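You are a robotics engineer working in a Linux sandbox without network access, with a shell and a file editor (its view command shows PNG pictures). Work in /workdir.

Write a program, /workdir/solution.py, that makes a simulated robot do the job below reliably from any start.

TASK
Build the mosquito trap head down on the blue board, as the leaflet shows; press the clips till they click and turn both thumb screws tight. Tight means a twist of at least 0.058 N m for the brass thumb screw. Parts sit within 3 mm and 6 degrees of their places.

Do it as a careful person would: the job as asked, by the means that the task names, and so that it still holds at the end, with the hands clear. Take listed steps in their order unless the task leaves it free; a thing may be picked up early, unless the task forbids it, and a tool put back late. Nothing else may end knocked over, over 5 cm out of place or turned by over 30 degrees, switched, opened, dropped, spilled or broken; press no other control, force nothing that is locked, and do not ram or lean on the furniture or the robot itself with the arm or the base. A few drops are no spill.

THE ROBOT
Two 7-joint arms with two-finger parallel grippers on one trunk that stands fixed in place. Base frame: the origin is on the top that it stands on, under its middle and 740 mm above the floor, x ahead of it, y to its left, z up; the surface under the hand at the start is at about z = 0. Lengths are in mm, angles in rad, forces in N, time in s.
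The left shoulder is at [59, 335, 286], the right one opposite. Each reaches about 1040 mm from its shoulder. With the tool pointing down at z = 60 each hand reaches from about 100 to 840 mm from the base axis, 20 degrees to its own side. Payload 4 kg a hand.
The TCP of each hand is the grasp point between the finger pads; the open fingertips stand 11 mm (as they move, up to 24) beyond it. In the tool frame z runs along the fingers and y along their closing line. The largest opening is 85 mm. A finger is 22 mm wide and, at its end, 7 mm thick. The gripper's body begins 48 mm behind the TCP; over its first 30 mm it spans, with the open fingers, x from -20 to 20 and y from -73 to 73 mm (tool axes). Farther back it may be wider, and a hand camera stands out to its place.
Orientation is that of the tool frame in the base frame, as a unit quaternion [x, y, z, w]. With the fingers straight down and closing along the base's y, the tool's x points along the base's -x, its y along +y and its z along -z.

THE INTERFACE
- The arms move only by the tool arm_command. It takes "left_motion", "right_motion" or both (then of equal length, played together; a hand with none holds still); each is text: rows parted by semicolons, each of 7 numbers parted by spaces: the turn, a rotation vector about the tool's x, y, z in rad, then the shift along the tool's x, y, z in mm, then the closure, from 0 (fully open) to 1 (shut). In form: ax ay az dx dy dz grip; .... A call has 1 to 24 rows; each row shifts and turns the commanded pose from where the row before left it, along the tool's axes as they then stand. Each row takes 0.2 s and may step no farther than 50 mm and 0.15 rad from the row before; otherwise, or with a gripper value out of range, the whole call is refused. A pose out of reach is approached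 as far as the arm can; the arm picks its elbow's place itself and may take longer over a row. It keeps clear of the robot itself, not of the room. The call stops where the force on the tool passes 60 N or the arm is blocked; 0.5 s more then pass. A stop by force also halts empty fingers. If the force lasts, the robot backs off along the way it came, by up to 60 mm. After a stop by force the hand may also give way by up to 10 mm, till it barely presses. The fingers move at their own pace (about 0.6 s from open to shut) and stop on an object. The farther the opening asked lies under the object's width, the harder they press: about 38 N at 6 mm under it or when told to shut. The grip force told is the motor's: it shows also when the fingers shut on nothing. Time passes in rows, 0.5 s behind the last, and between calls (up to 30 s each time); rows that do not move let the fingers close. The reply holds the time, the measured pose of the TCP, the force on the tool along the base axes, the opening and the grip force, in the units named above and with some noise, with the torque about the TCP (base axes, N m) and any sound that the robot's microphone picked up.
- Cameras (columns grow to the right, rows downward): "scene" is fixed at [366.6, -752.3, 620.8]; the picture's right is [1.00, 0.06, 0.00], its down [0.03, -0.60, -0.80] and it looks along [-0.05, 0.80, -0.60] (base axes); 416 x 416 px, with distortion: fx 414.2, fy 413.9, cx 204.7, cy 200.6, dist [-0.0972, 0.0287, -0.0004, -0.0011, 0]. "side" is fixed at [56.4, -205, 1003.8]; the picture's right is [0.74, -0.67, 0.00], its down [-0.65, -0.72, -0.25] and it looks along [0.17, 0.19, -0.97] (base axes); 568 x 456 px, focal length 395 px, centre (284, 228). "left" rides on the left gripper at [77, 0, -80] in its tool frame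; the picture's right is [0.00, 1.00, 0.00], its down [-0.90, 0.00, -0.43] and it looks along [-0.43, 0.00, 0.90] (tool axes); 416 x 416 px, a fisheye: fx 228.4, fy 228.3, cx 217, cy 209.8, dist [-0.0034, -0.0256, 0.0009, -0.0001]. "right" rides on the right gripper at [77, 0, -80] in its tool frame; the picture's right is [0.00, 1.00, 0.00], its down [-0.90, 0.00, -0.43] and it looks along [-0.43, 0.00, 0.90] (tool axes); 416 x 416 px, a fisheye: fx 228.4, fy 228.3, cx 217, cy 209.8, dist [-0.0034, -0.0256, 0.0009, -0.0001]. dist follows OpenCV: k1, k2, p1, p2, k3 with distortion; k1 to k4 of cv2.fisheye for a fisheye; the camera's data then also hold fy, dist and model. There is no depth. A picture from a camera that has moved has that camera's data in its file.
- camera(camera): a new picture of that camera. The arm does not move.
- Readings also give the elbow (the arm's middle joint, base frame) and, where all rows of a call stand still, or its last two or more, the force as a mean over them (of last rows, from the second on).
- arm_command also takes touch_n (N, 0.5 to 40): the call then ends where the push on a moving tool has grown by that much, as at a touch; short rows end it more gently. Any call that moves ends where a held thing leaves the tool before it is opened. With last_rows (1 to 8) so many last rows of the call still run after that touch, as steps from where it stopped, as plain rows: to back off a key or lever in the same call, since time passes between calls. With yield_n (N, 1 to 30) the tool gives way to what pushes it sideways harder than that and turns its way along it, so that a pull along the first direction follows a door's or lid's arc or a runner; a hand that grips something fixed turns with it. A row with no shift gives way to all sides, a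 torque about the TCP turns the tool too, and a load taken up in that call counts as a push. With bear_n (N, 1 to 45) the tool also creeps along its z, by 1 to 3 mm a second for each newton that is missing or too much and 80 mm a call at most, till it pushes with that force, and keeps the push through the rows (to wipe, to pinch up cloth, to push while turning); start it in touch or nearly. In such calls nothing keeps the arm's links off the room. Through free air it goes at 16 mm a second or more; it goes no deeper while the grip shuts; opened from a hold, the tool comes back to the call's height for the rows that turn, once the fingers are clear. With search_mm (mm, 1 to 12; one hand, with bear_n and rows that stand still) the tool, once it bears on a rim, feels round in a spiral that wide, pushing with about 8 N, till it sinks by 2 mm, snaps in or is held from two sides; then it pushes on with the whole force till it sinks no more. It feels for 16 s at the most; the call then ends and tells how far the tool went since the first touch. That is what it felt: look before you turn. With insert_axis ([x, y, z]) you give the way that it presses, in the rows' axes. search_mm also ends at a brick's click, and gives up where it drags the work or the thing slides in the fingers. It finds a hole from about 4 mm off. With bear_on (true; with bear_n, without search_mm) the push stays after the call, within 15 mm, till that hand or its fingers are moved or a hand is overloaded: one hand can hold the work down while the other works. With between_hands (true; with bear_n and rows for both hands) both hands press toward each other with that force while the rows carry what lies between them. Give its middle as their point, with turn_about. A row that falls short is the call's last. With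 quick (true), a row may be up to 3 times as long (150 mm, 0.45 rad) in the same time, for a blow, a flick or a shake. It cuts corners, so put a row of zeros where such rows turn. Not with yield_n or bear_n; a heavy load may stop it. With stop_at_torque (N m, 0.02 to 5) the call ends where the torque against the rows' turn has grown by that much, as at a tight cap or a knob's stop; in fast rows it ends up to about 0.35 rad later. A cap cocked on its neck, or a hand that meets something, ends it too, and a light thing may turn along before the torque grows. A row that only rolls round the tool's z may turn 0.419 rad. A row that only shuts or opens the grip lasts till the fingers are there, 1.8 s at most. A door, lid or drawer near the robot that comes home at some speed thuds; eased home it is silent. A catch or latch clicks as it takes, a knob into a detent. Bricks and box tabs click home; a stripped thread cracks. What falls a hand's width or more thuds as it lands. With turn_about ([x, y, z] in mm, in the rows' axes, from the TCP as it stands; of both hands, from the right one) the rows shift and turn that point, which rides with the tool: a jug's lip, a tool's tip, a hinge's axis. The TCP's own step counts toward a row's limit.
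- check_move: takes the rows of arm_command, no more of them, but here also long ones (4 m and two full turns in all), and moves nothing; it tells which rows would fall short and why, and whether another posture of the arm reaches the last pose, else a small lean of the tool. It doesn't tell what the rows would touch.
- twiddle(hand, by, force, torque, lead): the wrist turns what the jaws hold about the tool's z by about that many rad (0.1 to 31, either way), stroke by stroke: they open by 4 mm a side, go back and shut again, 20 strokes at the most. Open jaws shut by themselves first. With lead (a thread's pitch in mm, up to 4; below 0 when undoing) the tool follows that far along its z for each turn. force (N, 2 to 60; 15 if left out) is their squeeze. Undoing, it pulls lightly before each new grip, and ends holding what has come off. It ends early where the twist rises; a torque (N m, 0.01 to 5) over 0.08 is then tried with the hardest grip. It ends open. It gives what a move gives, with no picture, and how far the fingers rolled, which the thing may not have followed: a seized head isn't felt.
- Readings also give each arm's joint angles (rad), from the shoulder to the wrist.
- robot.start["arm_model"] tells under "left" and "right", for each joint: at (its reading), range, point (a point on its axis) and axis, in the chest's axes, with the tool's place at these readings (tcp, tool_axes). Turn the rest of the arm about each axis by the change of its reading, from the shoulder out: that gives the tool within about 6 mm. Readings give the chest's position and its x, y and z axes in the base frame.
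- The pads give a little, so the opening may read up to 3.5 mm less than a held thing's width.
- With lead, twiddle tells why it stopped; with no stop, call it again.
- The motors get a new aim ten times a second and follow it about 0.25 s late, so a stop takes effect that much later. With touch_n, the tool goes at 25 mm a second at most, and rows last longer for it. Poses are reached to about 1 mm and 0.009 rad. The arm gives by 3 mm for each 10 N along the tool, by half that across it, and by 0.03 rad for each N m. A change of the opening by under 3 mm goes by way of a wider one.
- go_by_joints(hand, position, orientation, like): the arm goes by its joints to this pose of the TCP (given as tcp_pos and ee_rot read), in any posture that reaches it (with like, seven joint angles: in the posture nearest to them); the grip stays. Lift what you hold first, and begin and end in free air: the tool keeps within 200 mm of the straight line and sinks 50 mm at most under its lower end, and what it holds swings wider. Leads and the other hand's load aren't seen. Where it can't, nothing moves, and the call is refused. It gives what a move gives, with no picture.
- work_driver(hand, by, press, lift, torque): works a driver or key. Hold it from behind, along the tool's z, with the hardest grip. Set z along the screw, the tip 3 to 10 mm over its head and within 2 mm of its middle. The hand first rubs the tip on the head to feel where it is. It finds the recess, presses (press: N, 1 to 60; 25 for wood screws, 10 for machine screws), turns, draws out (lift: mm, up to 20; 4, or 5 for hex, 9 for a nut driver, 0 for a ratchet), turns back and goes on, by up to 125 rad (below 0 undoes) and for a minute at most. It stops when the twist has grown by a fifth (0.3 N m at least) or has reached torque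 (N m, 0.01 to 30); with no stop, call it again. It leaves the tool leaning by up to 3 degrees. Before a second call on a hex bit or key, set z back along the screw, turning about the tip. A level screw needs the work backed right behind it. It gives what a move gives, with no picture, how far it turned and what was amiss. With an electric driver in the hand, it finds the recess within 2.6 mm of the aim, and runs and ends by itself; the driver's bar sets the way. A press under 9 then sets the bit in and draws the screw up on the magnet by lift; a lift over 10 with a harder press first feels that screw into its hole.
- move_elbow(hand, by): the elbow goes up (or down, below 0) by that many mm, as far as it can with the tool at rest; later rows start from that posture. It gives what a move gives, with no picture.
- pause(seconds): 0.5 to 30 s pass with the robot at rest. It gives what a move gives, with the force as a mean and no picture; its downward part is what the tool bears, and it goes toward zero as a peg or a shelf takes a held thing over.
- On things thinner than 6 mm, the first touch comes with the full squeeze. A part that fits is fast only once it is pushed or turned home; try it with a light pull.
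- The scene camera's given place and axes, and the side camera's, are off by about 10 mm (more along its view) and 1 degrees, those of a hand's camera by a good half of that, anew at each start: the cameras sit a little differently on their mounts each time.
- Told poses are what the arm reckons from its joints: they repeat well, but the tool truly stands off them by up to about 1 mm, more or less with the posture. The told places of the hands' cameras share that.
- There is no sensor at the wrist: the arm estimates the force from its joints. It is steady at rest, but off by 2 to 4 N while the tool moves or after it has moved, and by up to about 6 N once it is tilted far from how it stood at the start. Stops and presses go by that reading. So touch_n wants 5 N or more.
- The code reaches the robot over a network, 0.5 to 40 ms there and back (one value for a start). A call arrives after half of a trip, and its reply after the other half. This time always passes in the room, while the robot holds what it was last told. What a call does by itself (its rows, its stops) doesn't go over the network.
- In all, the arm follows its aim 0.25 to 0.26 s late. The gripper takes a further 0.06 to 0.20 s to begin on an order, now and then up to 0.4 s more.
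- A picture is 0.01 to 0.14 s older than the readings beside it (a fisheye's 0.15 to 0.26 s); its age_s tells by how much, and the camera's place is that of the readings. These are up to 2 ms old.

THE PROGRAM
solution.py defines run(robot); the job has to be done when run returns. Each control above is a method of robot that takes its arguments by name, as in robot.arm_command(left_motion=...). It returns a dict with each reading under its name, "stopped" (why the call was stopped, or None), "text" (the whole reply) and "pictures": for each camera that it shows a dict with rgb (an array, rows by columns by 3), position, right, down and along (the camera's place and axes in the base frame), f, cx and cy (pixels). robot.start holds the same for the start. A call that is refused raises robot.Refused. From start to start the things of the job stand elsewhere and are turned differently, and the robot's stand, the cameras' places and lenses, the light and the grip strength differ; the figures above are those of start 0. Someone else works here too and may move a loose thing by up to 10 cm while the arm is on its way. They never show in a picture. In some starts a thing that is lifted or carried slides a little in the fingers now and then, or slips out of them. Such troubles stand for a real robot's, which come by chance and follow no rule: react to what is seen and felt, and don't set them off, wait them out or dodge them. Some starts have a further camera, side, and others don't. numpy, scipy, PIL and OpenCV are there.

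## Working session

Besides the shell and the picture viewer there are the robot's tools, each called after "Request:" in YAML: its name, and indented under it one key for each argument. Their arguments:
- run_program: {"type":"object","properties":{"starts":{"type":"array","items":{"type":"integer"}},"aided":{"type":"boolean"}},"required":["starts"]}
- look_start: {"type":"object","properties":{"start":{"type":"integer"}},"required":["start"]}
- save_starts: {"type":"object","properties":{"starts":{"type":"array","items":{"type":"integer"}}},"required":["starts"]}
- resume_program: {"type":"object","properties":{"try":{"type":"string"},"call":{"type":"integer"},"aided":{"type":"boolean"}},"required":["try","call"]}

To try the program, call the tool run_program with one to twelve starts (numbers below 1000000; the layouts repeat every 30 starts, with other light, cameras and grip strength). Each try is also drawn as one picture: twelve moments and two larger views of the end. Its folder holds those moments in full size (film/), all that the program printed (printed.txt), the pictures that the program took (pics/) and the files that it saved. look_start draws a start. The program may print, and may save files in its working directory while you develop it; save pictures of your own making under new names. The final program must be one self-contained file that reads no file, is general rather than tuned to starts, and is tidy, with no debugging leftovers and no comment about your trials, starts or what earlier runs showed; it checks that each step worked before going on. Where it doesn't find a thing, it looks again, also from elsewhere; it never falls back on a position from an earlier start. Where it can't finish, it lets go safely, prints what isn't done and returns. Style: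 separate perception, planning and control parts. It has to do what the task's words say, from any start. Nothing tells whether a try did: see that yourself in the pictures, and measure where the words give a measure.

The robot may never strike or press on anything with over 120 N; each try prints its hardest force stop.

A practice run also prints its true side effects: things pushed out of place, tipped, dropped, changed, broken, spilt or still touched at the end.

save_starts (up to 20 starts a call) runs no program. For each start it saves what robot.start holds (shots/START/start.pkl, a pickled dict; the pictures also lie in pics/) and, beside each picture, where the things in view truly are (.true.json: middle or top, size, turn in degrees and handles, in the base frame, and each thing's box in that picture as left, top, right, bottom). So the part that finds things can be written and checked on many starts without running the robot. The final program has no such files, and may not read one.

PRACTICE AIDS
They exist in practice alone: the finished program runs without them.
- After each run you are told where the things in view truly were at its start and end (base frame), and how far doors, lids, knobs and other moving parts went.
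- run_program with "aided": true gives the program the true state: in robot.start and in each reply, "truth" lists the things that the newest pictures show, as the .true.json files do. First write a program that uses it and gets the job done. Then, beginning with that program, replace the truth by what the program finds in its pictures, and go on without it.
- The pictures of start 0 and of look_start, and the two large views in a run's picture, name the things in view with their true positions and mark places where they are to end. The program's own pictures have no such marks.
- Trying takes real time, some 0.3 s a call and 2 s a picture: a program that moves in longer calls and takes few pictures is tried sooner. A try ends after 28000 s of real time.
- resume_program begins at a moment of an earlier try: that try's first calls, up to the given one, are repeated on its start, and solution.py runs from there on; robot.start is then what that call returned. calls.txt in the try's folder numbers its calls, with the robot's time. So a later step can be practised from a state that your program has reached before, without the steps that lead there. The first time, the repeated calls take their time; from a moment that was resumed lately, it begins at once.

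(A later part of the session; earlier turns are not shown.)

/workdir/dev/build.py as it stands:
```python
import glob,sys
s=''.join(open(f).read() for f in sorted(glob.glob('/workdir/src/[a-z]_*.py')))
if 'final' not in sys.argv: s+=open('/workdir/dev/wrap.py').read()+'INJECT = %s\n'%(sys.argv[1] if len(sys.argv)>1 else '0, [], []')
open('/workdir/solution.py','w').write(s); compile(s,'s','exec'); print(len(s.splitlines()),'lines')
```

```bash
cd /workdir; cat src/c_perception.py
```

```text
# ======================================================================================
# Perception
# ======================================================================================

EDGE_SLOPE = 7.0        # grey levels per pixel at which an edge counts half
TILE = 48.0             # side of the squares in which the board is searched
SUSPECTED = 0.24        # the grade from which a fit is worth a closer look,
GLIMPSED = 0.25         # from which it is believed between the fingers,
SEEN = 0.34             # where the thing is expected,
FOUND = 0.44            # and anywhere,
CERTAIN = 0.55          # and from which no better one is looked for
SWARM = np.random.default_rng(0).standard_normal((900, 6))

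# Ranges of log green, log red/green and log blue/green, each less that of the blue board.
PAINTS = {
    "board": ((-0.8, 0.3), (-0.08, 0.08), (-0.06, 0.06)),
    "white": ((0.05, 1.3), (0.29, 0.44), (-0.34, -0.20)),
    "grey": ((-0.4, 0.55), (0.16, 0.32), (-0.25, -0.11)),
    "black": ((-3.0, -0.4), (0.1, 0.5), (-0.4, -0.05)),
    "green": ((-0.8, 0.45), (-0.8, 0.2), (-0.9, -0.42)),
    "purple": ((-0.5, 0.5), (0.2, 0.7), (0.0, 0.35)),
    "red": ((-1.6, 0.1), (0.8, 2.5), (-0.5, 0.1)),
    "brass": ((-1.5, 1.0), (0.35, 0.85), (-2.0, -0.82)),
    "wood": ((0.1, 0.8), (0.5, 0.65), (-0.7, -0.52)),
}


def sample(image, pixels):
    """Values of an image at pixels (an array of one or more rows of column, row pairs)."""
    flat = pixels.reshape(-1, pixels.shape[-2], 2).astype(np.float32)
    values = cv2.remap(image, flat, None, cv2.INTER_LINEAR)
    return values.reshape(*pixels.shape[:-1], *image.shape[2:])


def across(gradients, normals):
    """The square of a picture's slope along the normals, less that along the edge."""
    nx, ny = np.moveaxis(normals, -1, 0)
    return gradients[..., 0] * (nx * nx - ny * ny) + gradients[..., 1] * 2 * nx * ny


def thinned(count, most):
    return np.unique(np.linspace(0, count - 1, min(count, most)).astype(int))


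class View:
    """A hand camera's picture, with the places of the camera and of what hides things in it."""

    def __init__(self, picture, tcp, opening, mount):
        self.picture, self.opening = picture, opening
        self.tool = pose(*tcp)
        axes = np.column_stack([picture["right"], picture["down"], picture["along"]])
        self.tool[:3, :3] = Rotation.from_matrix(axes).as_matrix() @ CAMERA_IN_TOOL[:3, :3].T
        self.camera = self.tool @ mount
        self.obstacles = [(gripper_body(opening), self.tool)]
        rgb = picture["rgb"].astype(np.float32)
        fine = cv2.resize(rgb, None, fx=2, fy=2, interpolation=cv2.INTER_CUBIC)
        dx, dy = (cv2.Sobel(cv2.GaussianBlur(fine, (0, 0), 1), cv2.CV_32F, k, 1 - k) / 4 for k in (1, 0))
        self.gradients = np.dstack([(dx * dx - dy * dy).mean(2), (2 * dx * dy).mean(2)])
        red, green, blue = np.moveaxis(np.log(cv2.GaussianBlur(rgb, (0, 0), 0.7) + 4), -1, 0)
        colours = np.dstack([green, red - green, blue - green])
        bluish = (red < green - 0.2) & (blue > green + 0.1) & (blue > 3.8)
        self.colours = colours - (np.median(colours[bluish], axis=0) if bluish.sum() > 300
                                  else np.float32([4.6, -0.4, 0.29]))
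        self._maps = {}

    def among(self, things):
        """The same view, with more things that hide what lies behind them."""
        view = copy(self)
        view.obstacles = self.obstacles + [(thing.part.shape, thing.pose) for thing in things]
        return view

    def paint(self, name):
        """How well each pixel matches a paint, from 0 to 1."""
        if name not in self._maps:
            low, high = np.float32(PAINTS[name]).T
            beyond = (self.colours - np.clip(self.colours, low, high)) / np.float32([0.15, 0.05, 0.05])
            self._maps[name] = np.exp(-(beyond ** 2).sum(2))
        return self._maps[name]

    def ridges(self, blur):
        """The picture's edges, with their directions, spread over some pixels."""
        if blur not in self._maps:
            even = self.gradients / (np.linalg.norm(self.gradients, axis=2, keepdims=True)
                                     + 2 * EDGE_SLOPE ** 2)
            even = cv2.resize(even, None, fx=0.5, fy=0.5, interpolation=cv2.INTER_AREA)
            self._maps[blur] = cv2.GaussianBlur(even, (0, 0), blur) * (0.6 + 0.6 * blur)
        return self._maps[blur]

    def project(self, points):
        lens = self.picture
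        x, y, z = np.moveaxis(apply(inverse(self.camera), points).astype(np.float32), -1, 0)
        radius = np.hypot(x, y) + 1e-6
        angle = np.minimum(np.arctan2(radius, z), 1.4)
        scale = angle * np.polyval(np.float32([*lens["dist"][::-1], 1]), angle ** 2) / radius
        return np.stack([lens["cx"] + lens["f"] * x * scale, lens["cy"] + lens["fy"] * y * scale], -1)

    def sees(self, points, *things):
        """Which points are in the picture and hidden neither by obstacles nor by the things."""
        pixels = self.project(points)
        seen = ((pixels > 4) & (pixels < np.array(self.colours.shape[1::-1]) - 5)).all(1)
        for shape, where in (*things, *self.obstacles):
            back = inverse(where)
            seen[seen] = ~shape.hides(apply(back, points[seen]), apply(back, self.camera[:3, 3]))
        return seen

    def faces(self, where):
        """How squarely the camera looks along a pose's z axis, from 0 to 1."""
        return abs(unit(apply(inverse(where), self.camera[:3, 3]))[2])

    def edges(self, shape, where):
        """The visible edge points of a shape, their pixels and their normals in the picture."""
        points, tangents = shape.edges(apply(inverse(where), self.camera[:3, 3]))
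        points, tangents = apply(where, points), tangents @ where[:3, :3].T
        seen = np.flatnonzero(self.sees(points, (shape, where)))
        cells = np.floor(self.project(points[seen]) / 2) @ [1, 1000]
        seen = seen[np.sort(np.unique(cells, return_index=True)[1])]
        pixels = self.project(points[seen])
        along = unit(self.project(points[seen] + 0.3 * tangents[seen]) - pixels)
        return points[seen], pixels, along[:, ::-1] * [1, -1]

    def spots(self, shape, where):
        """The visible painted points of a shape, by paint."""
        points = apply(where, shape.spots)
        seen = self.sees(points, (shape, where))
        return {name: points[seen & (shape.paints == name)] for name in np.unique(shape.paints[seen])}

    def painted(self, shape, where):
        """For each visible painted point of a shape, how well the picture shows its paint."""
        return [match for name, points in self.spots(shape, where).items()
                for match in sample(self.paint(name), self.project(points))]

    def silhouette(self, shape, where, paint):
        """For sight lines round a small shape: whether they meet it, and whether they show a paint."""
        middle, eye, back = apply(where, shape.hull.mean(0)), self.camera[:3, 3], inverse(where)
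        points = middle + lattice((-27, -27), (27, 27), 0, 1.5) @ self.camera[:3, :3].T
        met = shape.hides(apply(back, points + 25 * unit(points - eye)), apply(back, eye))
        return np.array([met, sample(self.paint(paint), self.project(points))]) * self.sees(points)

    def scorer(self, shape, where):
        """A function that rates many moves of a shape at once, by the edges and paints they meet."""
        points, _, normals = self.edges(shape, where)
        keep = thinned(len(points), 120)
        spots = {name: each[thinned(len(each), 25)] for name, each in self.spots(shape, where).items()}

        def score(moves, blur):
            def moved(each):
                return self.project(each @ moves[:, :3, :3].transpose(0, 2, 1) + moves[:, None, :3, 3])
            total = np.zeros(len(moves))
            if len(keep):
                met = across(sample(self.ridges(blur), moved(points[keep])), normals[keep])
                total += np.clip(met, 0, 1).mean(1)
            for name, each in spots.items():
                total += 0.4 / len(spots) * sample(self.paint(name), moved(each)).mean(1)
            return total
        return score

    def crossings(self, pixels, normals, reach=5):
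        """The edges met along each normal: their offsets in pixels and their strengths (0 to 1)."""
        offsets = np.arange(-reach, reach + 0.1, 0.5)
        along = pixels[:, None] + offsets[:, None] * normals[:, None]
        slope = np.sqrt(np.maximum(across(sample(self.gradients, 2 * along + 0.5), normals[:, None]), 0))
        before, here, after = slope[:, :-2], slope[:, 1:-1], slope[:, 2:]
        peak = (here > before) & (here >= after)
        shift = np.where(peak, 0.25 * (before - after) / np.minimum(before - 2 * here + after, -1e-6), 0)
        return offsets[1:-1] + shift, peak * here ** 2 / (here ** 2 + EDGE_SLOPE ** 2)


def align(sightings, spread):
    """The small step that lays models on the pictures.

    Each sighting is a view, a shape, the shape's pose and the frame in which the step is made.
    The spread is the step's expected size along and about that frame's axes. Returns the step,
    and for each of the models' edge points its normal and how well the picture confirms it.
    """
    spread, guess = np.asarray(spread, float), np.zeros(6)
    for stage in range(3):
        rates, crossings, all_normals = [], [], []
        for view, shape, where, frame in sightings:
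            moved = frame @ nudge(guess * spread)
            points, pixels, normals = view.edges(shape, moved @ inverse(frame) @ where)
            if len(points):
                probes = frame @ nudge((guess + 0.1 * np.eye(6)) * spread) @ inverse(moved)
                rates.append(np.column_stack([((view.project(apply(probe, points)) - pixels) * normals).sum(1)
                                              for probe in probes]) / 0.1)
                crossings.append(view.crossings(pixels, normals))
                all_normals.append(normals)
        if sum(map(len, rates)) < 8:
            return guess * spread, np.eye(2), np.zeros(2)
        rates = np.vstack(rates)
        if stage == 0:
            guess = _swarm(sightings, spread, np.percentile(np.linalg.norm(rates, axis=1), 80))
        else:
            guess, weights = _polish(rates, *map(np.vstack, zip(*crossings)), guess)
    return guess * spread, np.vstack(all_normals), weights


def _swarm(sightings, spread, scatter):
    """Tries many steps, in ever narrower swarms round the best ones so far."""
    scorers = [(view.scorer(shape, where), frame) for view, shape, where, frame in sightings]
    leaders, width = np.zeros((1, 6)), 1.3
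    while True:
        trials = np.vstack([leaders, np.resize(leaders, SWARM.shape) + width * SWARM])
        blur = min((1, 1.5, 2.5, 4), key=lambda each: abs(each - 0.25 * width * scatter))
        steps = nudge(trials * spread)
        scores = np.mean([score(frame @ steps @ inverse(frame), blur) for score, frame in scorers], axis=0)
        leaders = trials[np.argsort(0.005 * (trials ** 2).sum(1) - scores)[:12]]
        if width * scatter < 2:
            return leaders[0]
        width *= 0.5


def _polish(rates, offsets, strengths, start):
    """Least squares on the edges nearest to the model's, with ever less tolerance."""
    rows, change = np.arange(len(rates)), np.zeros(6)
    for tolerance in (1.5, 1.2, 1.0, 0.8, 0.8, 0.8):
        weights = strengths * np.exp(-0.5 * ((offsets - (rates @ change)[:, None]) / tolerance) ** 2)
        nearest = weights.argmax(1)
        weights = weights[rows, nearest]
        trust = rates.T * weights / max(0.5, len(rates) / 200)
        change = np.linalg.solve(trust @ rates + np.eye(6), trust @ offsets[rows, nearest] - start)
    return start + change, weights


def calibrate(views):
    """The camera's place on the tool, from the gripper's outline at several openings."""
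    sightings = []
    for view in views:
        bare = copy(view)
        bare.obstacles = []
        sightings.append((bare, gripper_outline(view.opening), view.tool, view.camera))
    step, _, weights = align(sightings, (4, 4, 7, 0.35, 0.35, 0.35))
    return inverse(views[0].tool) @ views[0].camera @ inverse(nudge(step)), weights.mean()


@dataclass
class Fit:
    """A pose found for a shape, and how well the picture bears it out (0 to 1)."""
    pose: np.ndarray
    quality: float          # by its edges and its paint
    sureness: float         # the same, with the edges of the least confirmed direction only
    points: int             # the number of edge points in sight


def fit(views, shape, where, spread, frame=None):
    """Refines a shape's pose; the spread is along the frame's axes, or the base's at the pose."""
    frame = pose(*where[:3, 3]) if frame is None else frame
    step, normals, weights = align([(view, shape, where, frame) for view in views], spread)
    where = frame @ nudge(step) @ inverse(frame) @ where
    shares = (normals @ contour(round_(1), np.inf, 15)[1].T) ** 4
    weakest = (weights @ shares / (shares.sum(0) + 0.5)).min()
    paint = np.mean([match for view in views for match in view.painted(shape, where)] or 0)
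    trust = min(1.0, 0.25 + paint) * min(1.0, len(weights) / len(views) / 15)
    return Fit(where, trust * weights.mean(), trust * weakest, len(weights))


def appraise(views, part, where, spread):
    """A fit to compare with others. Bright metal shows few true edges; it is graded by its colour."""
    found = fit(views, part.shape, where, spread)
    if part.name == "screw":
        both = np.hstack([view.silhouette(part.shape, found.pose, "brass") for view in views])
        found.quality = found.sureness = both.min(0).sum() / max(both.max(0).sum(), 50)
    return found


def in_fingers(view, thing, pinch):
    """Measures a held thing, given in the tool frame. It may have slid, but only along the pads."""
    shape, where = thing.part.shape, view.tool @ thing.pose
    small = thing.part.size[0] < 10
    spread = (0.35, 0.35, 1.2, 0.5, 1.0, 1.0) if small else (1.5, 0.4, 1.5, 0.5, 2.0, 2.0)
    pivot = view.tool @ pose(*apply(thing.pose, pinch))
    found = fit([view], shape, where, spread, pivot)
    if found.quality < 0.45:
        slid = fit([view], shape, where, (4, 0.5, 4, 1, 8, 4), pivot)
        slid = fit([view], shape, slid.pose, (1.5, 0.3, 1.5, 0.5, 3, 1.5), pivot)
        found = slid if slid.quality > found.quality + 0.12 else found
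    return Thing(thing.part, inverse(view.tool) @ found.pose) if found.quality > GLIMPSED else thing


def guesses(view, part, places, rest):
    """Rough poses in which a part may lie, best first. The places are the middles of tiles."""
    upright = abs(rest[2, 2]) > 0.99
    radius = max(np.hypot(*part.size[:2]), 0 if upright else part.size[2] / 2)
    period, pace = part.period if upright else 360, min(4.0, radius / 4)
    count = max(1, round(np.radians(period) * radius / 2 / pace))
    offsets = np.arange(-TILE / 2 + pace / 2, TILE / 2, pace)
    moves = nudge([(x, y, 0, 0, 0, 0) for x in offsets for y in offsets])
    rated = [np.zeros((1, 5))]
    for place in places:
        if any(_shows_paint(view, part, pose(*place, yaw) @ rest, moves)
               for yaw in range(0, max(period, 1), 90)):
            for yaw in np.arange(count) * period / count:
                scores = view.scorer(part.shape, pose(*place, yaw) @ rest)(moves, 1.5)
                rated.append(np.column_stack([scores, lifted(moves[:, :3, 3] + place, yaw)]))
    rated = np.vstack(rated)
    while rated[:, 0].max(initial=0) > 0.1:
        best = rated[rated[:, 0].argmax()]
        yield pose(*best[1:]) @ rest
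        rated = rated[(np.linalg.norm(rated[:, 1:4] - best[1:4], axis=1) > 3 * pace)
                      | (np.abs(wrap(rated[:, 4] - best[4], period or 360)) > 25)]


def _shows_paint(view, part, where, moves):
    """Whether enough of the part's paint shows anywhere in a tile."""
    for name, points in view.spots(part.shape, where).items():
        pixels = view.project(points[thinned(len(points), 30)] + moves[:, None, :3, 3])
        if sample(view.paint(name), pixels).mean(1).max() > 0.45:
            return True
    return False


def lattice(low, high, z, step=TILE):
    """The middles of the squares that cover a rectangle."""
    xs, ys = (np.arange(a + step / 2, b + step / 2, step) for a, b in zip(low, high))
    return np.array([(x, y, z) for x in xs for y in ys])


def painted_points(views, name, points):
    """Those of the points that show a paint in any of the views."""
    return points[np.any([view.sees(points) & (sample(view.paint(name), view.project(points)) > 0.5)
                          for view in views], axis=0)]


def find_board(views):
    """The corners (least and greatest x, y) of the blue board."""
    blue = painted_points(views, "board", lattice((50, -700), (900, 700), BOARD_TOP, 8))
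    return np.percentile(blue[:, :2], [0.5, 99.5], axis=0) if len(blue) > 300 else None


def plus_end(view, head):
    """The head's pose, turned so that the red marks in its well lie as in the model."""
    def redness(where):
        return sample(view.colours, view.project(apply(where, PLUS_MARKS)))[:, 1].mean()
    return max((head, head @ pose(yaw=180)), key=redness)


def hole_end(view, foot):
    """A foot's pose, turned over if its end that faces the camera says so. Its hole is darker."""
    height = PARTS["foot"].size[2]
    facing = unit(apply(inverse(foot), view.camera[:3, 3]))[2]
    circle = contour(round_(1), np.inf, 45)[0]
    ring, core = (sample(view.colours, view.project(apply(foot, lifted(
        circle * radius, height * (facing > 0)))))[:, 0] for radius in (5, 0.8))
    if abs(facing) > 0.35 and (np.median(ring) - core.mean() > 0.3) == (facing > 0):
        return foot @ pose(z=height, roll=180)
    return foot


@dataclass(eq=False)
class Thing:
    """A part, or the trap so far, and where it is."""
    part: Part
    pose: np.ndarray

    @property
    def middle(self):
        return apply(self.pose, (0, 0, self.part.size[2] / 2))

    @property
    def upright(self):
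        return tilt_of(self.pose) < 35

    def hull(self):
        return apply(self.pose, self.part.shape.hull)

    def gap_to(self, where):
        """How far it would have to move, at its rim, to take another pose."""
        points = self.part.shape.hull
        return min(np.linalg.norm(apply(each, points) - self.hull(), axis=1).max()
                   for each in self.part.alike(where))

    def settle(self, view, where):
        """Takes a measured pose, the same way round as before and without a tilt that is only noise."""
        if tilt_of(where) < 35:
            turns = wrap(yaw_of(np.array(self.part.alike(where))) - yaw_of(self.pose))
            where = self.part.alike(where)[np.abs(turns).argmin()]
        self.pose = hole_end(view, where) if self.part.name == "foot" else where
        middle, extent = self.middle, max(*self.part.size[:2], self.part.size[2] / 2)
        for rest in self.part.rests:
            base = self.pose @ inverse(rest)
            if np.radians(tilt_of(base)) * extent < 2.5:
                self.pose = pose(yaw=yaw_of(base)) @ rest
                self.pose = pose(*middle - self.middle) @ self.pose


class Scene:
    """What is known to lie where."""

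    def __init__(self, board):
        self.board = board
        self.loose = []                     # the things that are not fitted yet
        self.trap = None                    # the head with all that is fitted to it
        self.fitted = []                    # those things, in the head's frame
        self.holders = np.zeros((0, 3))     # points on low obstacles

    def others(self, thing=None):
        return [other for other in (*self.loose, self.trap) if other and other is not thing]

    def of_kind(self, part):
        return [thing for thing in self.loose if thing.part is part]

    def top(self):
        """The height of the trap, with whatever lies on it."""
        return max(thing.hull()[:, 2].max() for thing in self.others()
                   if np.linalg.norm((thing.middle - self.trap.middle)[:2]) < 80)

    def take_stock(self, views):
        """Lists the upright parts on the board. The best matches claim their places first."""
        matches = []
        for view in views:
            self.note_holders(view)
            for part in PARTS.values():
                rough = guesses(view, part, self._tiles(part, view.tool[:2, 3], 260)[0], part.rests[0])
                matches += [(fit([view], part.shape, where, (2, 2, 0.4, 0.5, 0.5, 4)), part, view)
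                            for where in islice(rough, 4 + 3 * part.count)]
        for found, part, view in sorted(matches, key=lambda each: -each[0].quality):
            thing = Thing(part, found.pose)
            if (found.quality > FOUND and len(self.of_kind(part)) < part.count
                    and self._is_free(view, thing, found.pose)):
                thing.settle(view, found.pose)
                self.loose.append(thing)

    def note_holders(self, view):
        points = lattice(self.board[0] + 25, self.board[1] - 25, HOLDER_TOP, 4)
        near = np.linalg.norm(points - view.camera[:3, 3], axis=1) < 350
        self.note_obstacle(painted_points([view], "wood", points[near]))

    def note_obstacle(self, points):
        self.holders = np.unique(np.vstack([self.holders, points]), axis=0)

    def check(self, view, thing):
        """Whether a thing may still be where it was. If it is seen there, its pose is refined."""
        view = view.among(self.others(thing))
        if self._shown(view, thing, thing.pose) < 0.25:
            return True
        found = appraise([view], thing.part, thing.pose, (4, 4, 0.7, 0.5, 0.5, 4))
        if found.quality > SEEN:
            thing.settle(view, found.pose)
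        return found.quality > SEEN

    def propose(self, view, thing, hints, refuted):
        """The likeliest pose of a thing in a view, away from the refuted places; or None."""
        view = view.among(self.others(thing))
        poses = [where for where in hints if self._shown(view, thing, where) > 0.3]
        poses += self._candidates(view, thing, view.tool[:2, 3], 260)
        for found in self._ranked([view], thing, poses, (3, 3, 1.5, 2, 2, 5)):
            middle = Thing(thing.part, found.pose).middle
            if found.sureness > SUSPECTED and all(np.linalg.norm(middle - each) > 15 for each in refuted):
                return found.pose
        return None

    def examine(self, views, thing, proposed, hints):
        """Whether views from several sides bear out a proposal; if so, how the thing really lies."""
        part, seeming = thing.part, Thing(thing.part, proposed)
        views = [view.among(self.others(thing)) for view in views]
        poses = [proposed, *[where for where in hints if seeming.gap_to(where) < 40]]
        for view in views[-2:]:
            poses += self._candidates(view, thing, seeming.middle[:2], TILE)
        best = self._ranked(views, thing, poses, (2.5, 2.5, 0.5, 1, 1, 5))[0]
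        if best.sureness < CERTAIN:
            leaning = self._leaning(views, thing, best.pose)
            best = leaning if leaning.sureness > best.sureness + 0.08 else best
        if part.period == 180 and part.size[0] == part.size[1]:
            turned = self._ranked(views, thing, [best.pose @ pose(yaw=90)], [1] * 6)[0]
            best = max(best, turned, key=lambda each: each.quality)
        found = best.quality > FOUND and best.sureness > SEEN
        if found:
            thing.settle(max(views[-2:], key=lambda view: view.faces(best.pose)), best.pose)
        return found

    def _ranked(self, views, thing, poses, spread):
        """The fits of a thing from several rough poses, the surest first."""
        matches = [appraise(views, thing.part, where, spread) for where in poses]
        for found in matches:
            if found.sureness > SUSPECTED and (not self._is_new(views[-1], thing, found.pose)
                                               or self._shows_through(views[-1], thing.part, found.pose)):
                found.quality = found.sureness = 0.0
        return sorted(matches, key=lambda each: -each.sureness)

    def _leaning(self, views, thing, where):
        """The best fit of a thing that leans on something."""
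        level = pose(*Thing(thing.part, where).middle)
        poses = [where] + [level @ pose(z=thing.part.size[0] / 3, yaw=way) @ pose(pitch=27)
                           @ pose(yaw=-way) @ inverse(level) @ where for way in range(0, 360, 45)]
        for spread, kept in ((8, 9), (5, 3), (2, 2)):
            matches = self._ranked(views, thing, poses[:kept], [spread] * 6)
            poses = [found.pose for found in matches]
        return matches[0]

    def _candidates(self, view, thing, near, reach):
        """Rough poses of a thing on free ground near a place, for every way in which it may rest."""
        def possible(where):
            return self._is_free(view, thing, where) and self._shown(view, thing, where) > 0.6

        poses = []
        for places, rest in product(self._tiles(thing.part, near, reach), thing.part.rests):
            poses += islice(filter(possible, islice(guesses(view, thing.part, places, rest), 60)), 3)
        return poses

    @staticmethod
    def _shown(view, thing, where):
        """The share of a thing that would be in sight in some pose."""
        return view.sees(apply(pose(z=3) @ where, thing.part.shape.hull)).mean()

    def _tiles(self, part, near, reach):
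        """Where to search near a place: on the board, on the trap and on the table round the board."""
        low, high = self.board
        table = lattice(low - 2 * TILE, high + (-TILE, 2 * TILE), 0)
        groups = [lattice(low - 10, high + (-10, 10), BOARD_TOP),
                  table[((table[:, :2] < low) | (table[:, :2] > high)).any(1)]]
        if self.trap and part is not self.trap.part:
            plumb = np.array([(40, 0, z) for z in range(200, 0, -1)])
            deck = plumb[(self.trap.part.shape.distance(plumb) < 0.5).argmax(), 2]
            groups.insert(1, apply(self.trap.pose, lattice((-TILE, -TILE), (TILE, TILE), deck)))
        return [tiles[np.abs(tiles[:, :2] - near).max(1) < reach] for tiles in groups]

    def _is_new(self, view, thing, where):
        """Whether what seems to be the thing is neither its twin nor a drawing on the leaflet."""
        part, middle = thing.part, Thing(thing.part, where).middle
        sight = unit(middle - view.camera[:3, 3])
        twins = [other.middle for other in self.of_kind(part) if other is not thing]
        twins += [apply(self.trap.pose, other.middle) for other in self.fitted if other.part is part]
        return middle[0] < self.board[1, 0] + 5 and all(
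            np.linalg.norm(np.cross(twin - middle, sight)) > 12 for twin in twins)

    def _shows_through(self, view, part, where):
        """Whether edges of the trap are seen that a part in some pose would hide."""
        if not self.trap or part is self.trap.part:
            return False
        points, pixels, normals = view.edges(self.trap.part.shape, self.trap.pose)
        back = inverse(where)
        hidden = part.shape.hides(apply(back, points), apply(back, view.camera[:3, 3]))
        return hidden.sum() > 10 and (view.crossings(pixels[hidden], normals[hidden], 2)[1].max(1).sum()
                                      > 0.62 * (hidden.sum() + 5))

    def _is_free(self, view, thing, where):
        """Whether nothing else is known to be where a thing seems to be."""
        part, seeming = thing.part, Thing(thing.part, where)
        return self._is_new(view, thing, where) and (seeming.hull()[:, 2].min() > HOLDER_TOP + 8 or all(
            np.linalg.norm((seeming.middle - other.middle)[:2])
            > max(13, min(part.size[:2]) + min(other.part.size[:2]) - 8) for other in self.others(thing)))

    def place_trap(self, view, spread=(2.5, 2.5, 0.7, 0.3, 0.3, 2), least=SEEN, points=0):
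        """Whether the trap is seen about where it was; if so its pose is refined."""
        shape = self.trap.part.shape
        top = pose(z=shape.hull[:, 2].max() - 10)       # near what is measured and what is fitted next
        found = fit([view], shape, self.trap.pose, spread, self.trap.pose @ top)
        seen = found.quality > least and found.points > points
        if seen:
            self.trap.pose = pose(*(found.pose @ top)[:2, 3], BOARD_TOP, yaw_of(found.pose))
        return seen

    def is_covered(self):
        """Whether a loose part hides the trap from above."""
        return any(np.linalg.norm((thing.middle - self.trap.middle)[:2]) < thing.part.size[0]
                   for thing in self.loose)

    def is_seated(self, view, part, seat):
        """Whether a part is seen to sit in its seat."""
        expected = self.trap.pose @ seat
        found = fit([view.among([self.trap])], part.shape, expected, (1.5, 1.5, 1.5, 1.5, 1.5, 2))
        error = inverse(expected) @ found.pose
        return (found.quality > SEEN and np.abs(error[:3, 3]).max() < 4 and tilt_of(error) < 4
                and not self._shows_through(view, part, expected))

    def join(self, thing, seat):
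        """Makes a thing a part of the trap."""
        self.loose.remove(thing)
        self.fitted.append(Thing(thing.part, seat))
        shape = Shape.joined((self.trap.part.shape, np.eye(4)), (thing.part.shape, seat))
        self.trap.part = replace(self.trap.part, shape=shape)
```

```bash
cd /workdir/dev; python build.py "2, [3,4,8,9,12,13,14,15], [0.15,0.25,0.35]"; cat sm.py
```

```text
1863 lines
import sys,glob,re
run=sys.argv[1]; most=int(sys.argv[2]) if len(sys.argv)>2 else 16
for d in sorted(glob.glob(f'/workdir/runs/{int(run):03d}_start*'),key=lambda s:int(s.split('start')[1])):
    if len(sys.argv)>3 and d.split('start')[1] not in sys.argv[3:]: continue
    print('=====',d.split('/')[-1]); cur=''; n=0; tries=0
    for l in open(d+'/log.txt'):
        l=l.rstrip()
        if l.startswith('== install'): cur=l.split()[2]; continue
        show=False
        if l.startswith('!!') or l.startswith('-- propose') or l.startswith('-- examine') or 'go_by' in l or 'STAGED' in l: show=True
        if l.startswith('-- choose'):
            tries=0
            a=[float(x) for x in re.findall(r'-?\d+\.',l.split('pick')[1])]
            if max(abs(a[4]),abs(a[10]))>29: show=True
        if 'LOOK set_down' in l:
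            tries+=1; show=tries>1
        if re.search(r'pop|crack|blocked|out of reach.*row',l) and 'move_elbow' not in l: show=True
        m=re.match(r'FIT (\w+) (\w+) \((\S+) (\S+) (\S+) y(\S+) t(\S+)\) d \[(.*)\] s(\S+) p(\S+) n(\S+) q(\S+)',l)
        if m:
            dd=[float(x) for x in m[8].split()]
            if m[2]not in('trap','head') and (max(map(abs,dd))>(5 if m[1]=='check' else 2.6) or float(m[7])>3.5 or float(m[12])<0.36): show=True
            if m[2] in('trap','head') and m[1]!='beyond' and (max(map(abs,dd))>4.5 or float(m[12])<0.45): show=True
        if 'Traceback' in l: print(l[-700:])
        if show:
            n+=1
            if n<=most: print(' ',cur,'|',re.sub(r' e \[.*?\]| el -?\d+| s0.\d\d p\S+','',l)[:170])
    if n>most: print('  ...',n)
```

Request:
run_program:
  starts: [0,1,2,3,5,7]
  aided: true

```text
start 0: the program ran to its end; ended at 792 s after 531 calls; force stops 0; side effects: none; picture: runs/032_start0/film.png
truly, at the start (base frame, mm): small square fan middle [360.0, 312.0, 20.0], turned -90.0 degrees; funnel cover middle [280.0, -238.0, 42.0], turned -90.0 degrees; lithium cell middle [248.0, 152.0, 21.0], turned -90.0 degrees; round led disc middle [330.0, 169.0, 22.0], turned -90.0 degrees; purple light dome middle [470.0, 42.0, 25.0], turned -90.0 degrees; side post middle [265.0, 232.0, 30.0], turned -90.0 degrees; side post middle [265.0, 277.0, 30.0], turned -90.0 degrees; fan housing middle [445.0, 212.0, 31.0], turned -90.0 degrees; brass thumb screw middle [475.0, -18.0, 31.0], turned -90.0 degrees; brass thumb screw middle [475.0, -68.0, 31.0], turned -90.0 degrees; grey catch cage middle [435.0, -178.0, 41.0], turned -90.0 degrees; studded bottom plate middle [435.0, -321.0,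 22.0], turned -90.0 degrees; rubber foot middle [238.0, -333.0, 19.0], turned -90.0 degrees; rubber foot middle [272.0, -369.0, 19.0], turned -90.0 degrees; rubber foot middle [306.0, -333.0, 19.0], turned -90.0 degrees; rubber foot middle [340.0, -369.0, 19.0], turned -90.0 degrees
truly, at the end (base frame, mm): small square fan middle [301.0, -78.0, 89.0], turned -90.0 degrees; funnel cover middle [300.0, -77.0, 125.0], turned -90.0 degrees; lithium cell middle [300.0, -77.0, 25.0], turned -90.0 degrees; round led disc middle [300.0, -77.0, 46.0], turned -91.0 degrees; purple light dome middle [300.0, -77.0, 52.0], turned -91.0 degrees; side post middle [300.0, -123.0, 59.0], turned -90.0 degrees; side post middle [300.0, -31.0, 59.0], turned -90.0 degrees; fan housing middle [300.0, -77.0, 88.0], turned -90.0 degrees; brass thumb screw middle [341.0, -36.0, 117.0], turned -93.0 degrees; brass thumb screw middle [259.0, -118.0, 117.0], turned -104.0 degrees; grey catch cage middle [300.0, -77.0, 139.0], turned -90.0 degrees; studded bottom plate middle [300.0, -77.0, 173.0], turned -90.0 degrees; rubber foot middle [263.0, -114.0, 178.0], turned -89.0 degrees; rubber foot middle [263.0, -40.0, 178.0], turned -89.0 degrees; rubber foot middle [337.0, -114.0, 178.0], turned -106.0 degrees; rubber foot middle [337.0, -40.0, 178.0], turned -88.0 degrees
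foot: it slipped out of the fingers
foot: it slipped out of the fingers
The trap is built.

start 1: the program ran to its end; ended at 626 s after 385 calls; force stops 0; side effects: none; picture: runs/032_start1/film.png
truly, at the start (base frame, mm): small square fan middle [360.0, 312.0, 20.0], turned -90.0 degrees; funnel cover middle [280.0, -238.0, 42.0], turned -90.0 degrees; lithium cell middle [248.0, 152.0, 21.0], turned -90.0 degrees; round led disc middle [330.0, 169.0, 22.0], turned -90.0 degrees; purple light dome middle [470.0, 42.0, 25.0], turned -90.0 degrees; side post middle [265.0, 232.0, 30.0], turned -90.0 degrees; side post middle [265.0, 277.0, 30.0], turned -90.0 degrees; fan housing middle [445.0, 212.0, 31.0], turned -90.0 degrees; brass thumb screw middle [475.0, -18.0, 31.0], turned -90.0 degrees; brass thumb screw middle [475.0, -68.0, 31.0], turned -90.0 degrees; grey catch cage middle [435.0, -178.0, 41.0], turned -90.0 degrees; studded bottom plate middle [435.0, -321.0, 22.0], turned -90.0 degrees; rubber foot middle [238.0, -333.0, 19.0], turned -90.0 degrees; rubber foot middle [272.0, -369.0, 19.0], turned -90.0 degrees; rubber foot middle [306.0, -333.0, 19.0], turned -90.0 degrees; rubber foot middle [340.0, -369.0, 19.0], turned -90.0 degrees
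truly, at the end (base frame, mm): small square fan middle [301.0, -77.0, 89.0], turned -90.0 degrees; funnel cover middle [300.0, -77.0, 125.0], turned -90.0 degrees; lithium cell middle [300.0, -78.0, 25.0], turned -90.0 degrees; round led disc middle [300.0, -78.0, 46.0], turned -90.0 degrees; purple light dome middle [300.0, -78.0, 52.0], turned -89.0 degrees; side post middle [301.0, -124.0, 59.0], turned -90.0 degrees; side post middle [300.0, -32.0, 59.0], turned -90.0 degrees; fan housing middle [300.0, -78.0, 88.0], turned -90.0 degrees; brass thumb screw middle [452.0, -41.0, 19.0], turned -155.0 degrees; brass thumb screw middle [259.0, -119.0, 117.0], turned -104.0 degrees; grey catch cage middle [435.0, -178.0, 41.0], turned -90.0 degrees; studded bottom plate middle [435.0, -321.0, 22.0], turned -90.0 degrees; rubber foot middle [238.0, -333.0, 19.0], turned -90.0 degrees; rubber foot middle [272.0, -369.0, 19.0], turned -90.0 degrees; rubber foot middle [306.0, -333.0, 19.0], turned -90.0 degrees; rubber foot middle [340.0, -369.0, 19.0], turned -90.0 degrees
screw: it slipped out of the fingers
screw: the fingers met something on the way down
screw: the fingers met something on the way down
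screw: the fingers met something on the way down
screw: the fingers met something on the way down
screw: the fingers met something on the way down
Not finished: the screw could not be fitted. Still to fit: screw, cage, plate, foot, foot, foot, foot.

start 2: the program ran to its end; ended at 794 s after 523 calls; force stops 0; side effects: none; picture: runs/032_start2/film.png
truly, at the start (base frame, mm): small square fan middle [360.0, 312.0, 20.0], turned -90.0 degrees; funnel cover middle [280.0, -238.0, 42.0], turned -90.0 degrees; lithium cell middle [248.0, 152.0, 21.0], turned -90.0 degrees; round led disc middle [330.0, 169.0, 22.0], turned -90.0 degrees; purple light dome middle [470.0, 42.0, 25.0], turned -90.0 degrees; side post middle [265.0, 232.0, 30.0], turned -90.0 degrees; side post middle [265.0, 277.0, 30.0], turned -90.0 degrees; fan housing middle [445.0, 212.0, 31.0], turned -90.0 degrees; brass thumb screw middle [475.0, -18.0, 31.0], turned -90.0 degrees; brass thumb screw middle [475.0, -68.0, 31.0], turned -90.0 degrees; grey catch cage middle [435.0, -178.0, 41.0], turned -90.0 degrees; studded bottom plate middle [435.0, -321.0, 22.0], turned -90.0 degrees; rubber foot middle [238.0, -333.0, 19.0], turned -90.0 degrees; rubber foot middle [272.0, -369.0, 19.0], turned -90.0 degrees; rubber foot middle [306.0, -333.0, 19.0], turned -90.0 degrees; rubber foot middle [340.0, -369.0, 19.0], turned -90.0 degrees
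truly, at the end (base frame, mm): small square fan middle [300.0, -78.0, 89.0], turned -91.0 degrees; funnel cover middle [300.0, -78.0, 125.0], turned -90.0 degrees; lithium cell middle [300.0, -78.0, 25.0], turned -90.0 degrees; round led disc middle [300.0, -78.0, 46.0], turned -90.0 degrees; purple light dome middle [300.0, -78.0, 52.0], turned -92.0 degrees; side post middle [300.0, -124.0, 59.0], turned -90.0 degrees; side post middle [301.0, -32.0, 59.0], turned -90.0 degrees; fan housing middle [300.0, -78.0, 88.0], turned -91.0 degrees; brass thumb screw middle [342.0, -38.0, 117.0], turned -66.0 degrees; brass thumb screw middle [259.0, -119.0, 117.0], turned -105.0 degrees; grey catch cage middle [300.0, -78.0, 139.0], turned -91.0 degrees; studded bottom plate middle [300.0, -78.0, 173.0], turned -91.0 degrees; rubber foot middle [263.0, -114.0, 178.0], turned -88.0 degrees; rubber foot middle [264.0, -41.0, 178.0], turned -91.0 degrees; rubber foot middle [337.0, -116.0, 178.0], turned -90.0 degrees; rubber foot middle [338.0, -42.0, 178.0], turned -91.0 degrees
post: it slipped out of the fingers
screw: it slipped out of the fingers
The trap is built.

start 3: the program ran to its end; ended at 863 s after 550 calls; force stops 0; side effects: none; picture: runs/032_start3/film.png
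truly, at the start (base frame, mm): small square fan middle [360.0, 312.0, 20.0], turned -90.0 degrees; funnel cover middle [280.0, -238.0, 42.0], turned -90.0 degrees; lithium cell middle [248.0, 152.0, 21.0], turned -90.0 degrees; round led disc middle [330.0, 169.0, 22.0], turned -90.0 degrees; purple light dome middle [470.0, 42.0, 25.0], turned -90.0 degrees; side post middle [265.0, 232.0, 30.0], turned -90.0 degrees; side post middle [265.0, 277.0, 30.0], turned -90.0 degrees; fan housing middle [445.0, 212.0, 31.0], turned -90.0 degrees; brass thumb screw middle [475.0, -18.0, 31.0], turned -90.0 degrees; brass thumb screw middle [475.0, -68.0, 31.0], turned -90.0 degrees; grey catch cage middle [435.0, -178.0, 41.0], turned -90.0 degrees; studded bottom plate middle [435.0, -321.0, 22.0], turned -90.0 degrees; rubber foot middle [238.0, -333.0, 19.0], turned -90.0 degrees; rubber foot middle [272.0, -369.0, 19.0], turned -90.0 degrees; rubber foot middle [306.0, -333.0, 19.0], turned -90.0 degrees; rubber foot middle [340.0, -369.0, 19.0], turned -90.0 degrees
truly, at the end (base frame, mm): small square fan middle [301.0, -77.0, 89.0], turned -90.0 degrees; funnel cover middle [300.0, -77.0, 125.0], turned -90.0 degrees; lithium cell middle [300.0, -77.0, 26.0], turned -90.0 degrees; round led disc middle [300.0, -77.0, 46.0], turned -90.0 degrees; purple light dome middle [300.0, -77.0, 52.0], turned -90.0 degrees; side post middle [300.0, -123.0, 59.0], turned -90.0 degrees; side post middle [300.0, -31.0, 59.0], turned -90.0 degrees; fan housing middle [300.0, -77.0, 88.0], turned -90.0 degrees; brass thumb screw middle [342.0, -37.0, 117.0], turned -106.0 degrees; brass thumb screw middle [259.0, -118.0, 117.0], turned -107.0 degrees; grey catch cage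 middle [300.0, -77.0, 139.0], turned -91.0 degrees; studded bottom plate middle [300.0, -77.0, 173.0], turned -91.0 degrees; rubber foot middle [262.0, -114.0, 178.0], turned -90.0 degrees; rubber foot middle [264.0, -293.0, 19.0], turned -86.0 degrees; rubber foot middle [306.0, -333.0, 19.0], turned -90.0 degrees; rubber foot middle [340.0, -369.0, 19.0], turned -90.0 degrees
screw: it slipped out of the fingers
foot: it slipped out of the fingers
foot: it is not between the fingers
foot: no grasp of it is in reach
foot: the fingers met something on the way down
foot: the fingers met something on the way down
foot: the fingers met something on the way down
Not finished: the foot could not be fitted. Still to fit: foot, foot, foot.

start 5: the program ran to its end; ended at 531 s after 372 calls; force stops 0; side effects: none; picture: runs/032_start5/film.png
truly, at the start (base frame, mm): small square fan middle [360.0, 312.0, 20.0], turned -90.0 degrees; funnel cover middle [280.0, -238.0, 42.0], turned -90.0 degrees; lithium cell middle [248.0, 152.0, 21.0], turned -90.0 degrees; round led disc middle [330.0, 169.0, 22.0], turned -90.0 degrees; purple light dome middle [470.0, 42.0, 25.0], turned -90.0 degrees; side post middle [265.0, 232.0, 30.0], turned -90.0 degrees; side post middle [265.0, 277.0, 30.0], turned -90.0 degrees; fan housing middle [445.0, 212.0, 31.0], turned -90.0 degrees; brass thumb screw middle [475.0, -18.0, 31.0], turned -90.0 degrees; brass thumb screw middle [475.0, -68.0, 31.0], turned -90.0 degrees; grey catch cage middle [435.0, -178.0, 41.0], turned -90.0 degrees; studded bottom plate middle [435.0, -321.0, 22.0], turned -90.0 degrees; rubber foot middle [238.0, -333.0, 19.0], turned -90.0 degrees; rubber foot middle [272.0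, -369.0, 19.0], turned -90.0 degrees; rubber foot middle [306.0, -333.0, 19.0], turned -90.0 degrees; rubber foot middle [340.0, -369.0, 19.0], turned -90.0 degrees
truly, at the end (base frame, mm): small square fan middle [301.0, -79.0, 89.0], turned -90.0 degrees; funnel cover middle [300.0, -79.0, 125.0], turned -91.0 degrees; lithium cell middle [300.0, -79.0, 26.0], turned -89.0 degrees; round led disc middle [300.0, -79.0, 46.0], turned -90.0 degrees; purple light dome middle [300.0, -79.0, 52.0], turned -100.0 degrees; side post middle [300.0, -125.0, 59.0], turned -90.0 degrees; fan housing middle [300.0, -79.0, 88.0], turned -90.0 degrees; brass thumb screw middle [475.0, -18.0, 31.0], turned -90.0 degrees; brass thumb screw middle [395.0, -100.0, 19.0], turned -29.0 degrees; grey catch cage middle [435.0, -178.0, 41.0], turned -90.0 degrees; studded bottom plate middle [435.0, -321.0, 22.0], turned -90.0 degrees; rubber foot middle [238.0, -333.0, 19.0], turned -90.0 degrees; rubber foot middle [272.0, -369.0, 19.0], turned -90.0 degrees; rubber foot middle [306.0, -333.0, 19.0], turned -90.0 degrees; rubber foot middle [340.0, -369.0, 19.0], turned -90.0 degrees; lamp head middle [300.0, -79.0, 32.0], turned -90.0 degrees
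fan: it slipped out of the fingers
screw: it slipped out of the fingers
screw: no grasp of it is in reach
screw: no grasp of it is in reach
screw: no grasp of it is in reach
screw: no grasp of it is in reach
screw: no grasp of it is in reach
Not finished: the screw could not be fitted. Still to fit: screw, screw, cage, plate, foot, foot, foot, foot.

start 7: the program ran to its end; ended at 853 s after 547 calls; force stops 0; side effects: none; picture: runs/032_start7/film.png
truly, at the start (base frame, mm): small square fan middle [360.0, 312.0, 20.0], turned -90.0 degrees; funnel cover middle [280.0, -238.0, 42.0], turned -90.0 degrees; lithium cell middle [248.0, 152.0, 21.0], turned -90.0 degrees; round led disc middle [330.0, 169.0, 22.0], turned -90.0 degrees; purple light dome middle [470.0, 42.0, 25.0], turned -90.0 degrees; side post middle [265.0, 232.0, 30.0], turned -90.0 degrees; side post middle [265.0, 277.0, 30.0], turned -90.0 degrees; fan housing middle [445.0, 212.0, 31.0], turned -90.0 degrees; brass thumb screw middle [475.0, -18.0, 31.0], turned -90.0 degrees; brass thumb screw middle [475.0, -68.0, 31.0], turned -90.0 degrees; grey catch cage middle [435.0, -178.0, 41.0], turned -90.0 degrees; studded bottom plate middle [435.0, -321.0, 22.0], turned -90.0 degrees; rubber foot middle [238.0, -333.0, 19.0], turned -90.0 degrees; rubber foot middle [272.0, -369.0, 19.0], turned -90.0 degrees; rubber foot middle [306.0, -333.0, 19.0], turned -90.0 degrees; rubber foot middle [340.0, -369.0, 19.0], turned -90.0 degrees
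truly, at the end (base frame, mm): small square fan middle [301.0, -78.0, 89.0], turned -90.0 degrees; funnel cover middle [300.0, -78.0, 125.0], turned -90.0 degrees; lithium cell middle [300.0, -78.0, 26.0], turned -90.0 degrees; round led disc middle [300.0, -78.0, 46.0], turned -91.0 degrees; purple light dome middle [300.0, -78.0, 52.0], turned -90.0 degrees; side post middle [300.0, -124.0, 59.0], turned 90.0 degrees; side post middle [301.0, -32.0, 59.0], turned -89.0 degrees; fan housing middle [300.0, -78.0, 88.0], turned -90.0 degrees; brass thumb screw middle [341.0, -37.0, 117.0], turned -95.0 degrees; brass thumb screw middle [259.0, -119.0, 117.0], turned -99.0 degrees; grey catch cage middle [300.0, -78.0, 139.0], turned -90.0 degrees; studded bottom plate middle [300.0, -78.0, 173.0], turned -90.0 degrees; rubber foot middle [263.0, -115.0, 178.0], turned -89.0 degrees; rubber foot middle [263.0, -41.0, 178.0], turned -90.0 degrees; rubber foot middle [337.0, -115.0, 178.0], turned -102.0 degrees; rubber foot middle [337.0, -41.0, 178.0], turned -88.0 degrees
post: it slipped out of the fingers
foot: it slipped out of the fingers
The trap is built.
```

```bash
cd /workdir/dev; python sm.py 32 30 1 3 5
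```

```text
===== 032_start1
  cover | FIT in_fingers cover (300.6 -79.0 105.0 y0.1 t0.7) d [-0.4 -0.8 -7.7] n147 q0.75
  screw | !! INJECT drop screw 0.25 (453.3 -21.6 103.6 y-0.2 t0.3)
  screw | !! set_down it slipped out of the fingers
  screw | -- propose (448.2 -48.4 13.8 y-0.1 t1.2) 0.56 1.6s
  screw | -- examine (452.2 -23.9 19.6 y94.6 t90.0) (452.2 -23.9 19.4 y94.5 t89.5) 0.79/0.79; 2.6s
  screw | -- choose side -1 w14 STAGED pick [454. -47. 39. -85. -0. 0.] place [390. 58. 40. 0. -0. 0.] 6.2s
  screw | FIT check screw (451.7 -23.7 19.6 y-82.6 t90.0) d [-0.5 0.1 -0. ] n72 q0.59
  screw | !! pick the fingers met something on the way down
  screw | -- propose (451.6 -23.6 20.2 y83.7 t89.8) 0.70 1.5s
  screw | -- examine (451.9 -23.8 19.7 y95.0 t90.0) (451.9 -23.8 19.5 y95.2 t89.1) 0.77/0.77; 3.0s
  screw | -- choose side -1 w14 pick [455. -61. 39. -85. 45. -0.] place [332. -19. 141. -60. -45. 0.] 7.6s
  screw | FIT check screw (452.2 -24.6 19.8 y40.6 t90.0) d [ 0.3 -0.8 0.1] n56 q0.32
  screw | !! pick the fingers met something on the way down
  screw | #327 502.5 r use go_by_joints (428.1 -307.9 260.3 | -0 0 -0) F [-0.7 1.2 -0.2] w 40.5 j -0.461 0.258
  screw | -- propose (452.4 -24.4 18.9 y90.0 t88.9) 0.76 1.6s
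  screw | -- examine (452.0 -23.9 19.4 y92.8 t90.0) (452.0 -23.9 19.6 y-86.2 t90.7) 0.76/0.76; 3.0s
  screw | -- choose side 1 w14 STAGED pick [453. -47. 38. 93. -0. 0.] place [439. 115. 40. 30. -0. 0.] 6.3s
  screw | FIT check screw (452.1 -19.7 19.6 y-93.0 t90.0) d [0.1 4.2 0.2] n64 q0.28
  screw | !! pick the fingers met something on the way down
  screw | -- propose (452.0 -23.9 19.7 y94.2 t89.4) 0.74 1.4s
  screw | -- examine (452.0 -23.9 20.2 y94.7 t90.0) (452.0 -23.9 20.0 y97.8 t89.5) 0.78/0.78; 2.9s
  screw | -- choose side -1 w14 STAGED pick [454. -47. 39. -85. -0. -0.] place [390. 58. 40. -0. -0. 0.] 7.3s
  screw | FIT check screw (451.6 -23.8 19.9 y-84.9 t90.1) d [-0.4 0.2 -0.2] n69 q0.53
  screw | !! pick the fingers met something on the way down
  screw | -- propose (452.0 -24.0 19.6 y108.7 t89.9) 0.75 1.5s
  screw | -- examine (451.8 -23.9 20.5 y94.7 t90.0) (451.8 -23.9 20.3 y98.4 t89.1) 0.78/0.78; 3.0s
  screw | -- choose side -1 w14 pick [455. -61. 40. -85. 45. -0.] place [332. -19. 141. -60. -45. 0.] 7.9s
  screw | FIT check screw (452.4 -24.4 20.3 y91.5 t90.0) d [ 0.6 -0.5 -0.2] n61 q0.29
  screw | !! pick the fingers met something on the way down
  screw | !! install the screw could not be fitted
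===== 032_start3
  screw | !! INJECT drop screw 0.35 (430.5 -24.2 133.0 y-0.3 t0.1)
  screw | !! set_down it slipped out of the fingers
  screw | -- propose (433.0 -25.2 46.1 y-0.1 t179.2) 0.77 1.7s
  screw | -- examine (429.0 -24.4 12.9 y0.6 t0.0) (429.1 -24.4 12.9 y0.6 t0.1) 0.61/0.61; 2.9s
  foot | !! INJECT drop foot 0.15 (270.5 -345.6 54.4 y0.1 t0.5)
  foot | !! set_down it slipped out of the fingers
  foot | #431 668.1 r use go_by_joints (419.6 -303.8 260.0 | 0 0 0) F [-0.5 0.7 -1.1] w 15.6 j -0.236 0.201
  foot | -- propose (270.0 -343.8 12.2 y-0.0 t0.2) 0.77 3.1s
  foot | -- examine REFUTED (268.7 -331.8 11.9 y-0.0 t0.5) 0.19/0.20; 3.1s
  foot | -- propose (263.6 -293.1 11.9 y0.0 t0.7) 0.56 3.3s
  foot | -- examine (264.2 -292.9 11.7 y-0.0 t0.0) (264.2 -292.9 11.7 y-0.0 t0.4) 0.57/0.61; 1.8s
  foot | -- choose side -1 w16 pick [ 264. -286. 41. -90. -30. 0.] place [263. -32. 204. -90. -30. 0.] 3.0s
  foot | FIT pick foot (264.2 -291.7 11.7 y-0.0 t0.1) d [-0. 1.2 0. ] n40 q0.15
  foot | !! pick it is not between the fingers
  foot | -- propose (263.6 -293.3 12.0 y0.0 t0.2) 0.63 3.1s
  foot | -- examine (264.3 -293.0 11.6 y-0.2 t0.0) (264.3 -293.0 11.6 y-0.2 t0.3) 0.59/0.61; 1.7s
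  foot | -- choose side -1 w16 pick [ 264. -286. 40. -90. -30. 0.] place [264. -32. 204. -91. -30. 0.] 2.8s
  foot | !! choose no grasp of it is in reach
  foot | -- propose (264.0 -293.1 25.0 y0.0 t179.9) 0.61 3.0s
  foot | -- examine (264.4 -293.1 11.2 y-0.2 t0.0) (264.4 -293.2 11.2 y-0.2 t0.6) 0.56/0.59; 1.9s
  foot | !! pick the fingers met something on the way down
  foot | -- propose (263.4 -293.3 11.0 y-0.1 t0.9) 0.56 2.7s
  foot | -- examine (264.4 -293.1 11.3 y-0.3 t0.0) (264.3 -293.1 11.3 y-0.3 t0.2) 0.55/0.58; 1.8s
  foot | !! pick the fingers met something on the way down
  foot | -- propose (263.5 -292.8 11.7 y0.0 t0.8) 0.47 2.8s
  foot | -- examine (264.3 -292.9 11.8 y0.1 t0.0) (264.2 -292.9 11.8 y0.1 t0.6) 0.55/0.59; 3.1s
  foot | !! pick the fingers met something on the way down
  foot | !! install the foot could not be fitted
===== 032_start5
  cell | #42 LOOK set_down
  fan | !! set_down it slipped out of the fingers
  fan | -- propose (338.1 172.3 10.5 y0.4 t1.0) 0.45 0.8s
  fan | -- examine (337.5 172.4 12.0 y0.2 t0.0) (337.4 172.4 12.1 y0.1 t0.5) 0.50/0.55; 3.6s
  screw | !! INJECT drop screw 0.35 (402.6 -85.0 173.4 y-0.0 t0.3)
  screw | !! set_down it slipped out of the fingers
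  screw | -- propose (403.8 -85.1 18.6 y59.8 t89.6) 0.76 2.0s
  screw | -- examine (403.7 -84.9 18.7 y59.8 t90.0) (403.7 -84.9 18.5 y60.0 t89.6) 0.71/0.71; 1.7s
  screw | !! choose no grasp of it is in reach
  screw | -- propose none 1.7s
  screw | -- propose (449.4 -26.7 14.3 y-0.0 t0.6) 0.25 1.8s
  screw | -- examine REFUTED (480.2 -32.9 50.7 y2.7 t156.2) 0.24/0.24; 4.3s
  screw | -- propose (403.9 -85.0 18.9 y-118.2 t90.5) 0.71 1.8s
  screw | -- examine (403.4 -84.2 18.5 y60.2 t90.0) (403.4 -84.2 18.5 y-138.5 t90.1) 0.70/0.70; 2.4s
  screw | !! choose no grasp of it is in reach
  screw | -- propose none 1.8s
  screw | -- propose none 1.7s
  screw | -- propose (403.6 -84.9 18.8 y-122.2 t91.1) 0.80 1.9s
  screw | -- examine (404.0 -85.1 18.4 y59.6 t90.0) (404.0 -85.1 18.5 y-120.4 t90.2) 0.70/0.70; 1.8s
  screw | !! choose no grasp of it is in reach
  screw | -- propose none 1.7s
  screw | -- propose none 1.6s
  screw | -- propose (403.0 -84.4 19.4 y176.5 t90.0) 0.78 1.9s
  screw | -- examine (403.7 -84.6 18.8 y60.3 t90.0) (403.7 -84.6 18.8 y-124.5 t90.1) 0.71/0.71; 1.9s
  screw | !! choose no grasp of it is in reach
  screw | -- propose none 1.7s
  screw | -- propose none 1.7s
  screw | -- propose (402.6 -84.6 18.7 y-122.1 t90.8) 0.78 2.0s
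  screw | -- examine (403.9 -84.8 18.3 y59.4 t90.0) (403.9 -84.8 18.5 y-121.3 t90.6) 0.71/0.71; 1.8s
  screw | !! choose no grasp of it is in reach
  ... 31
```

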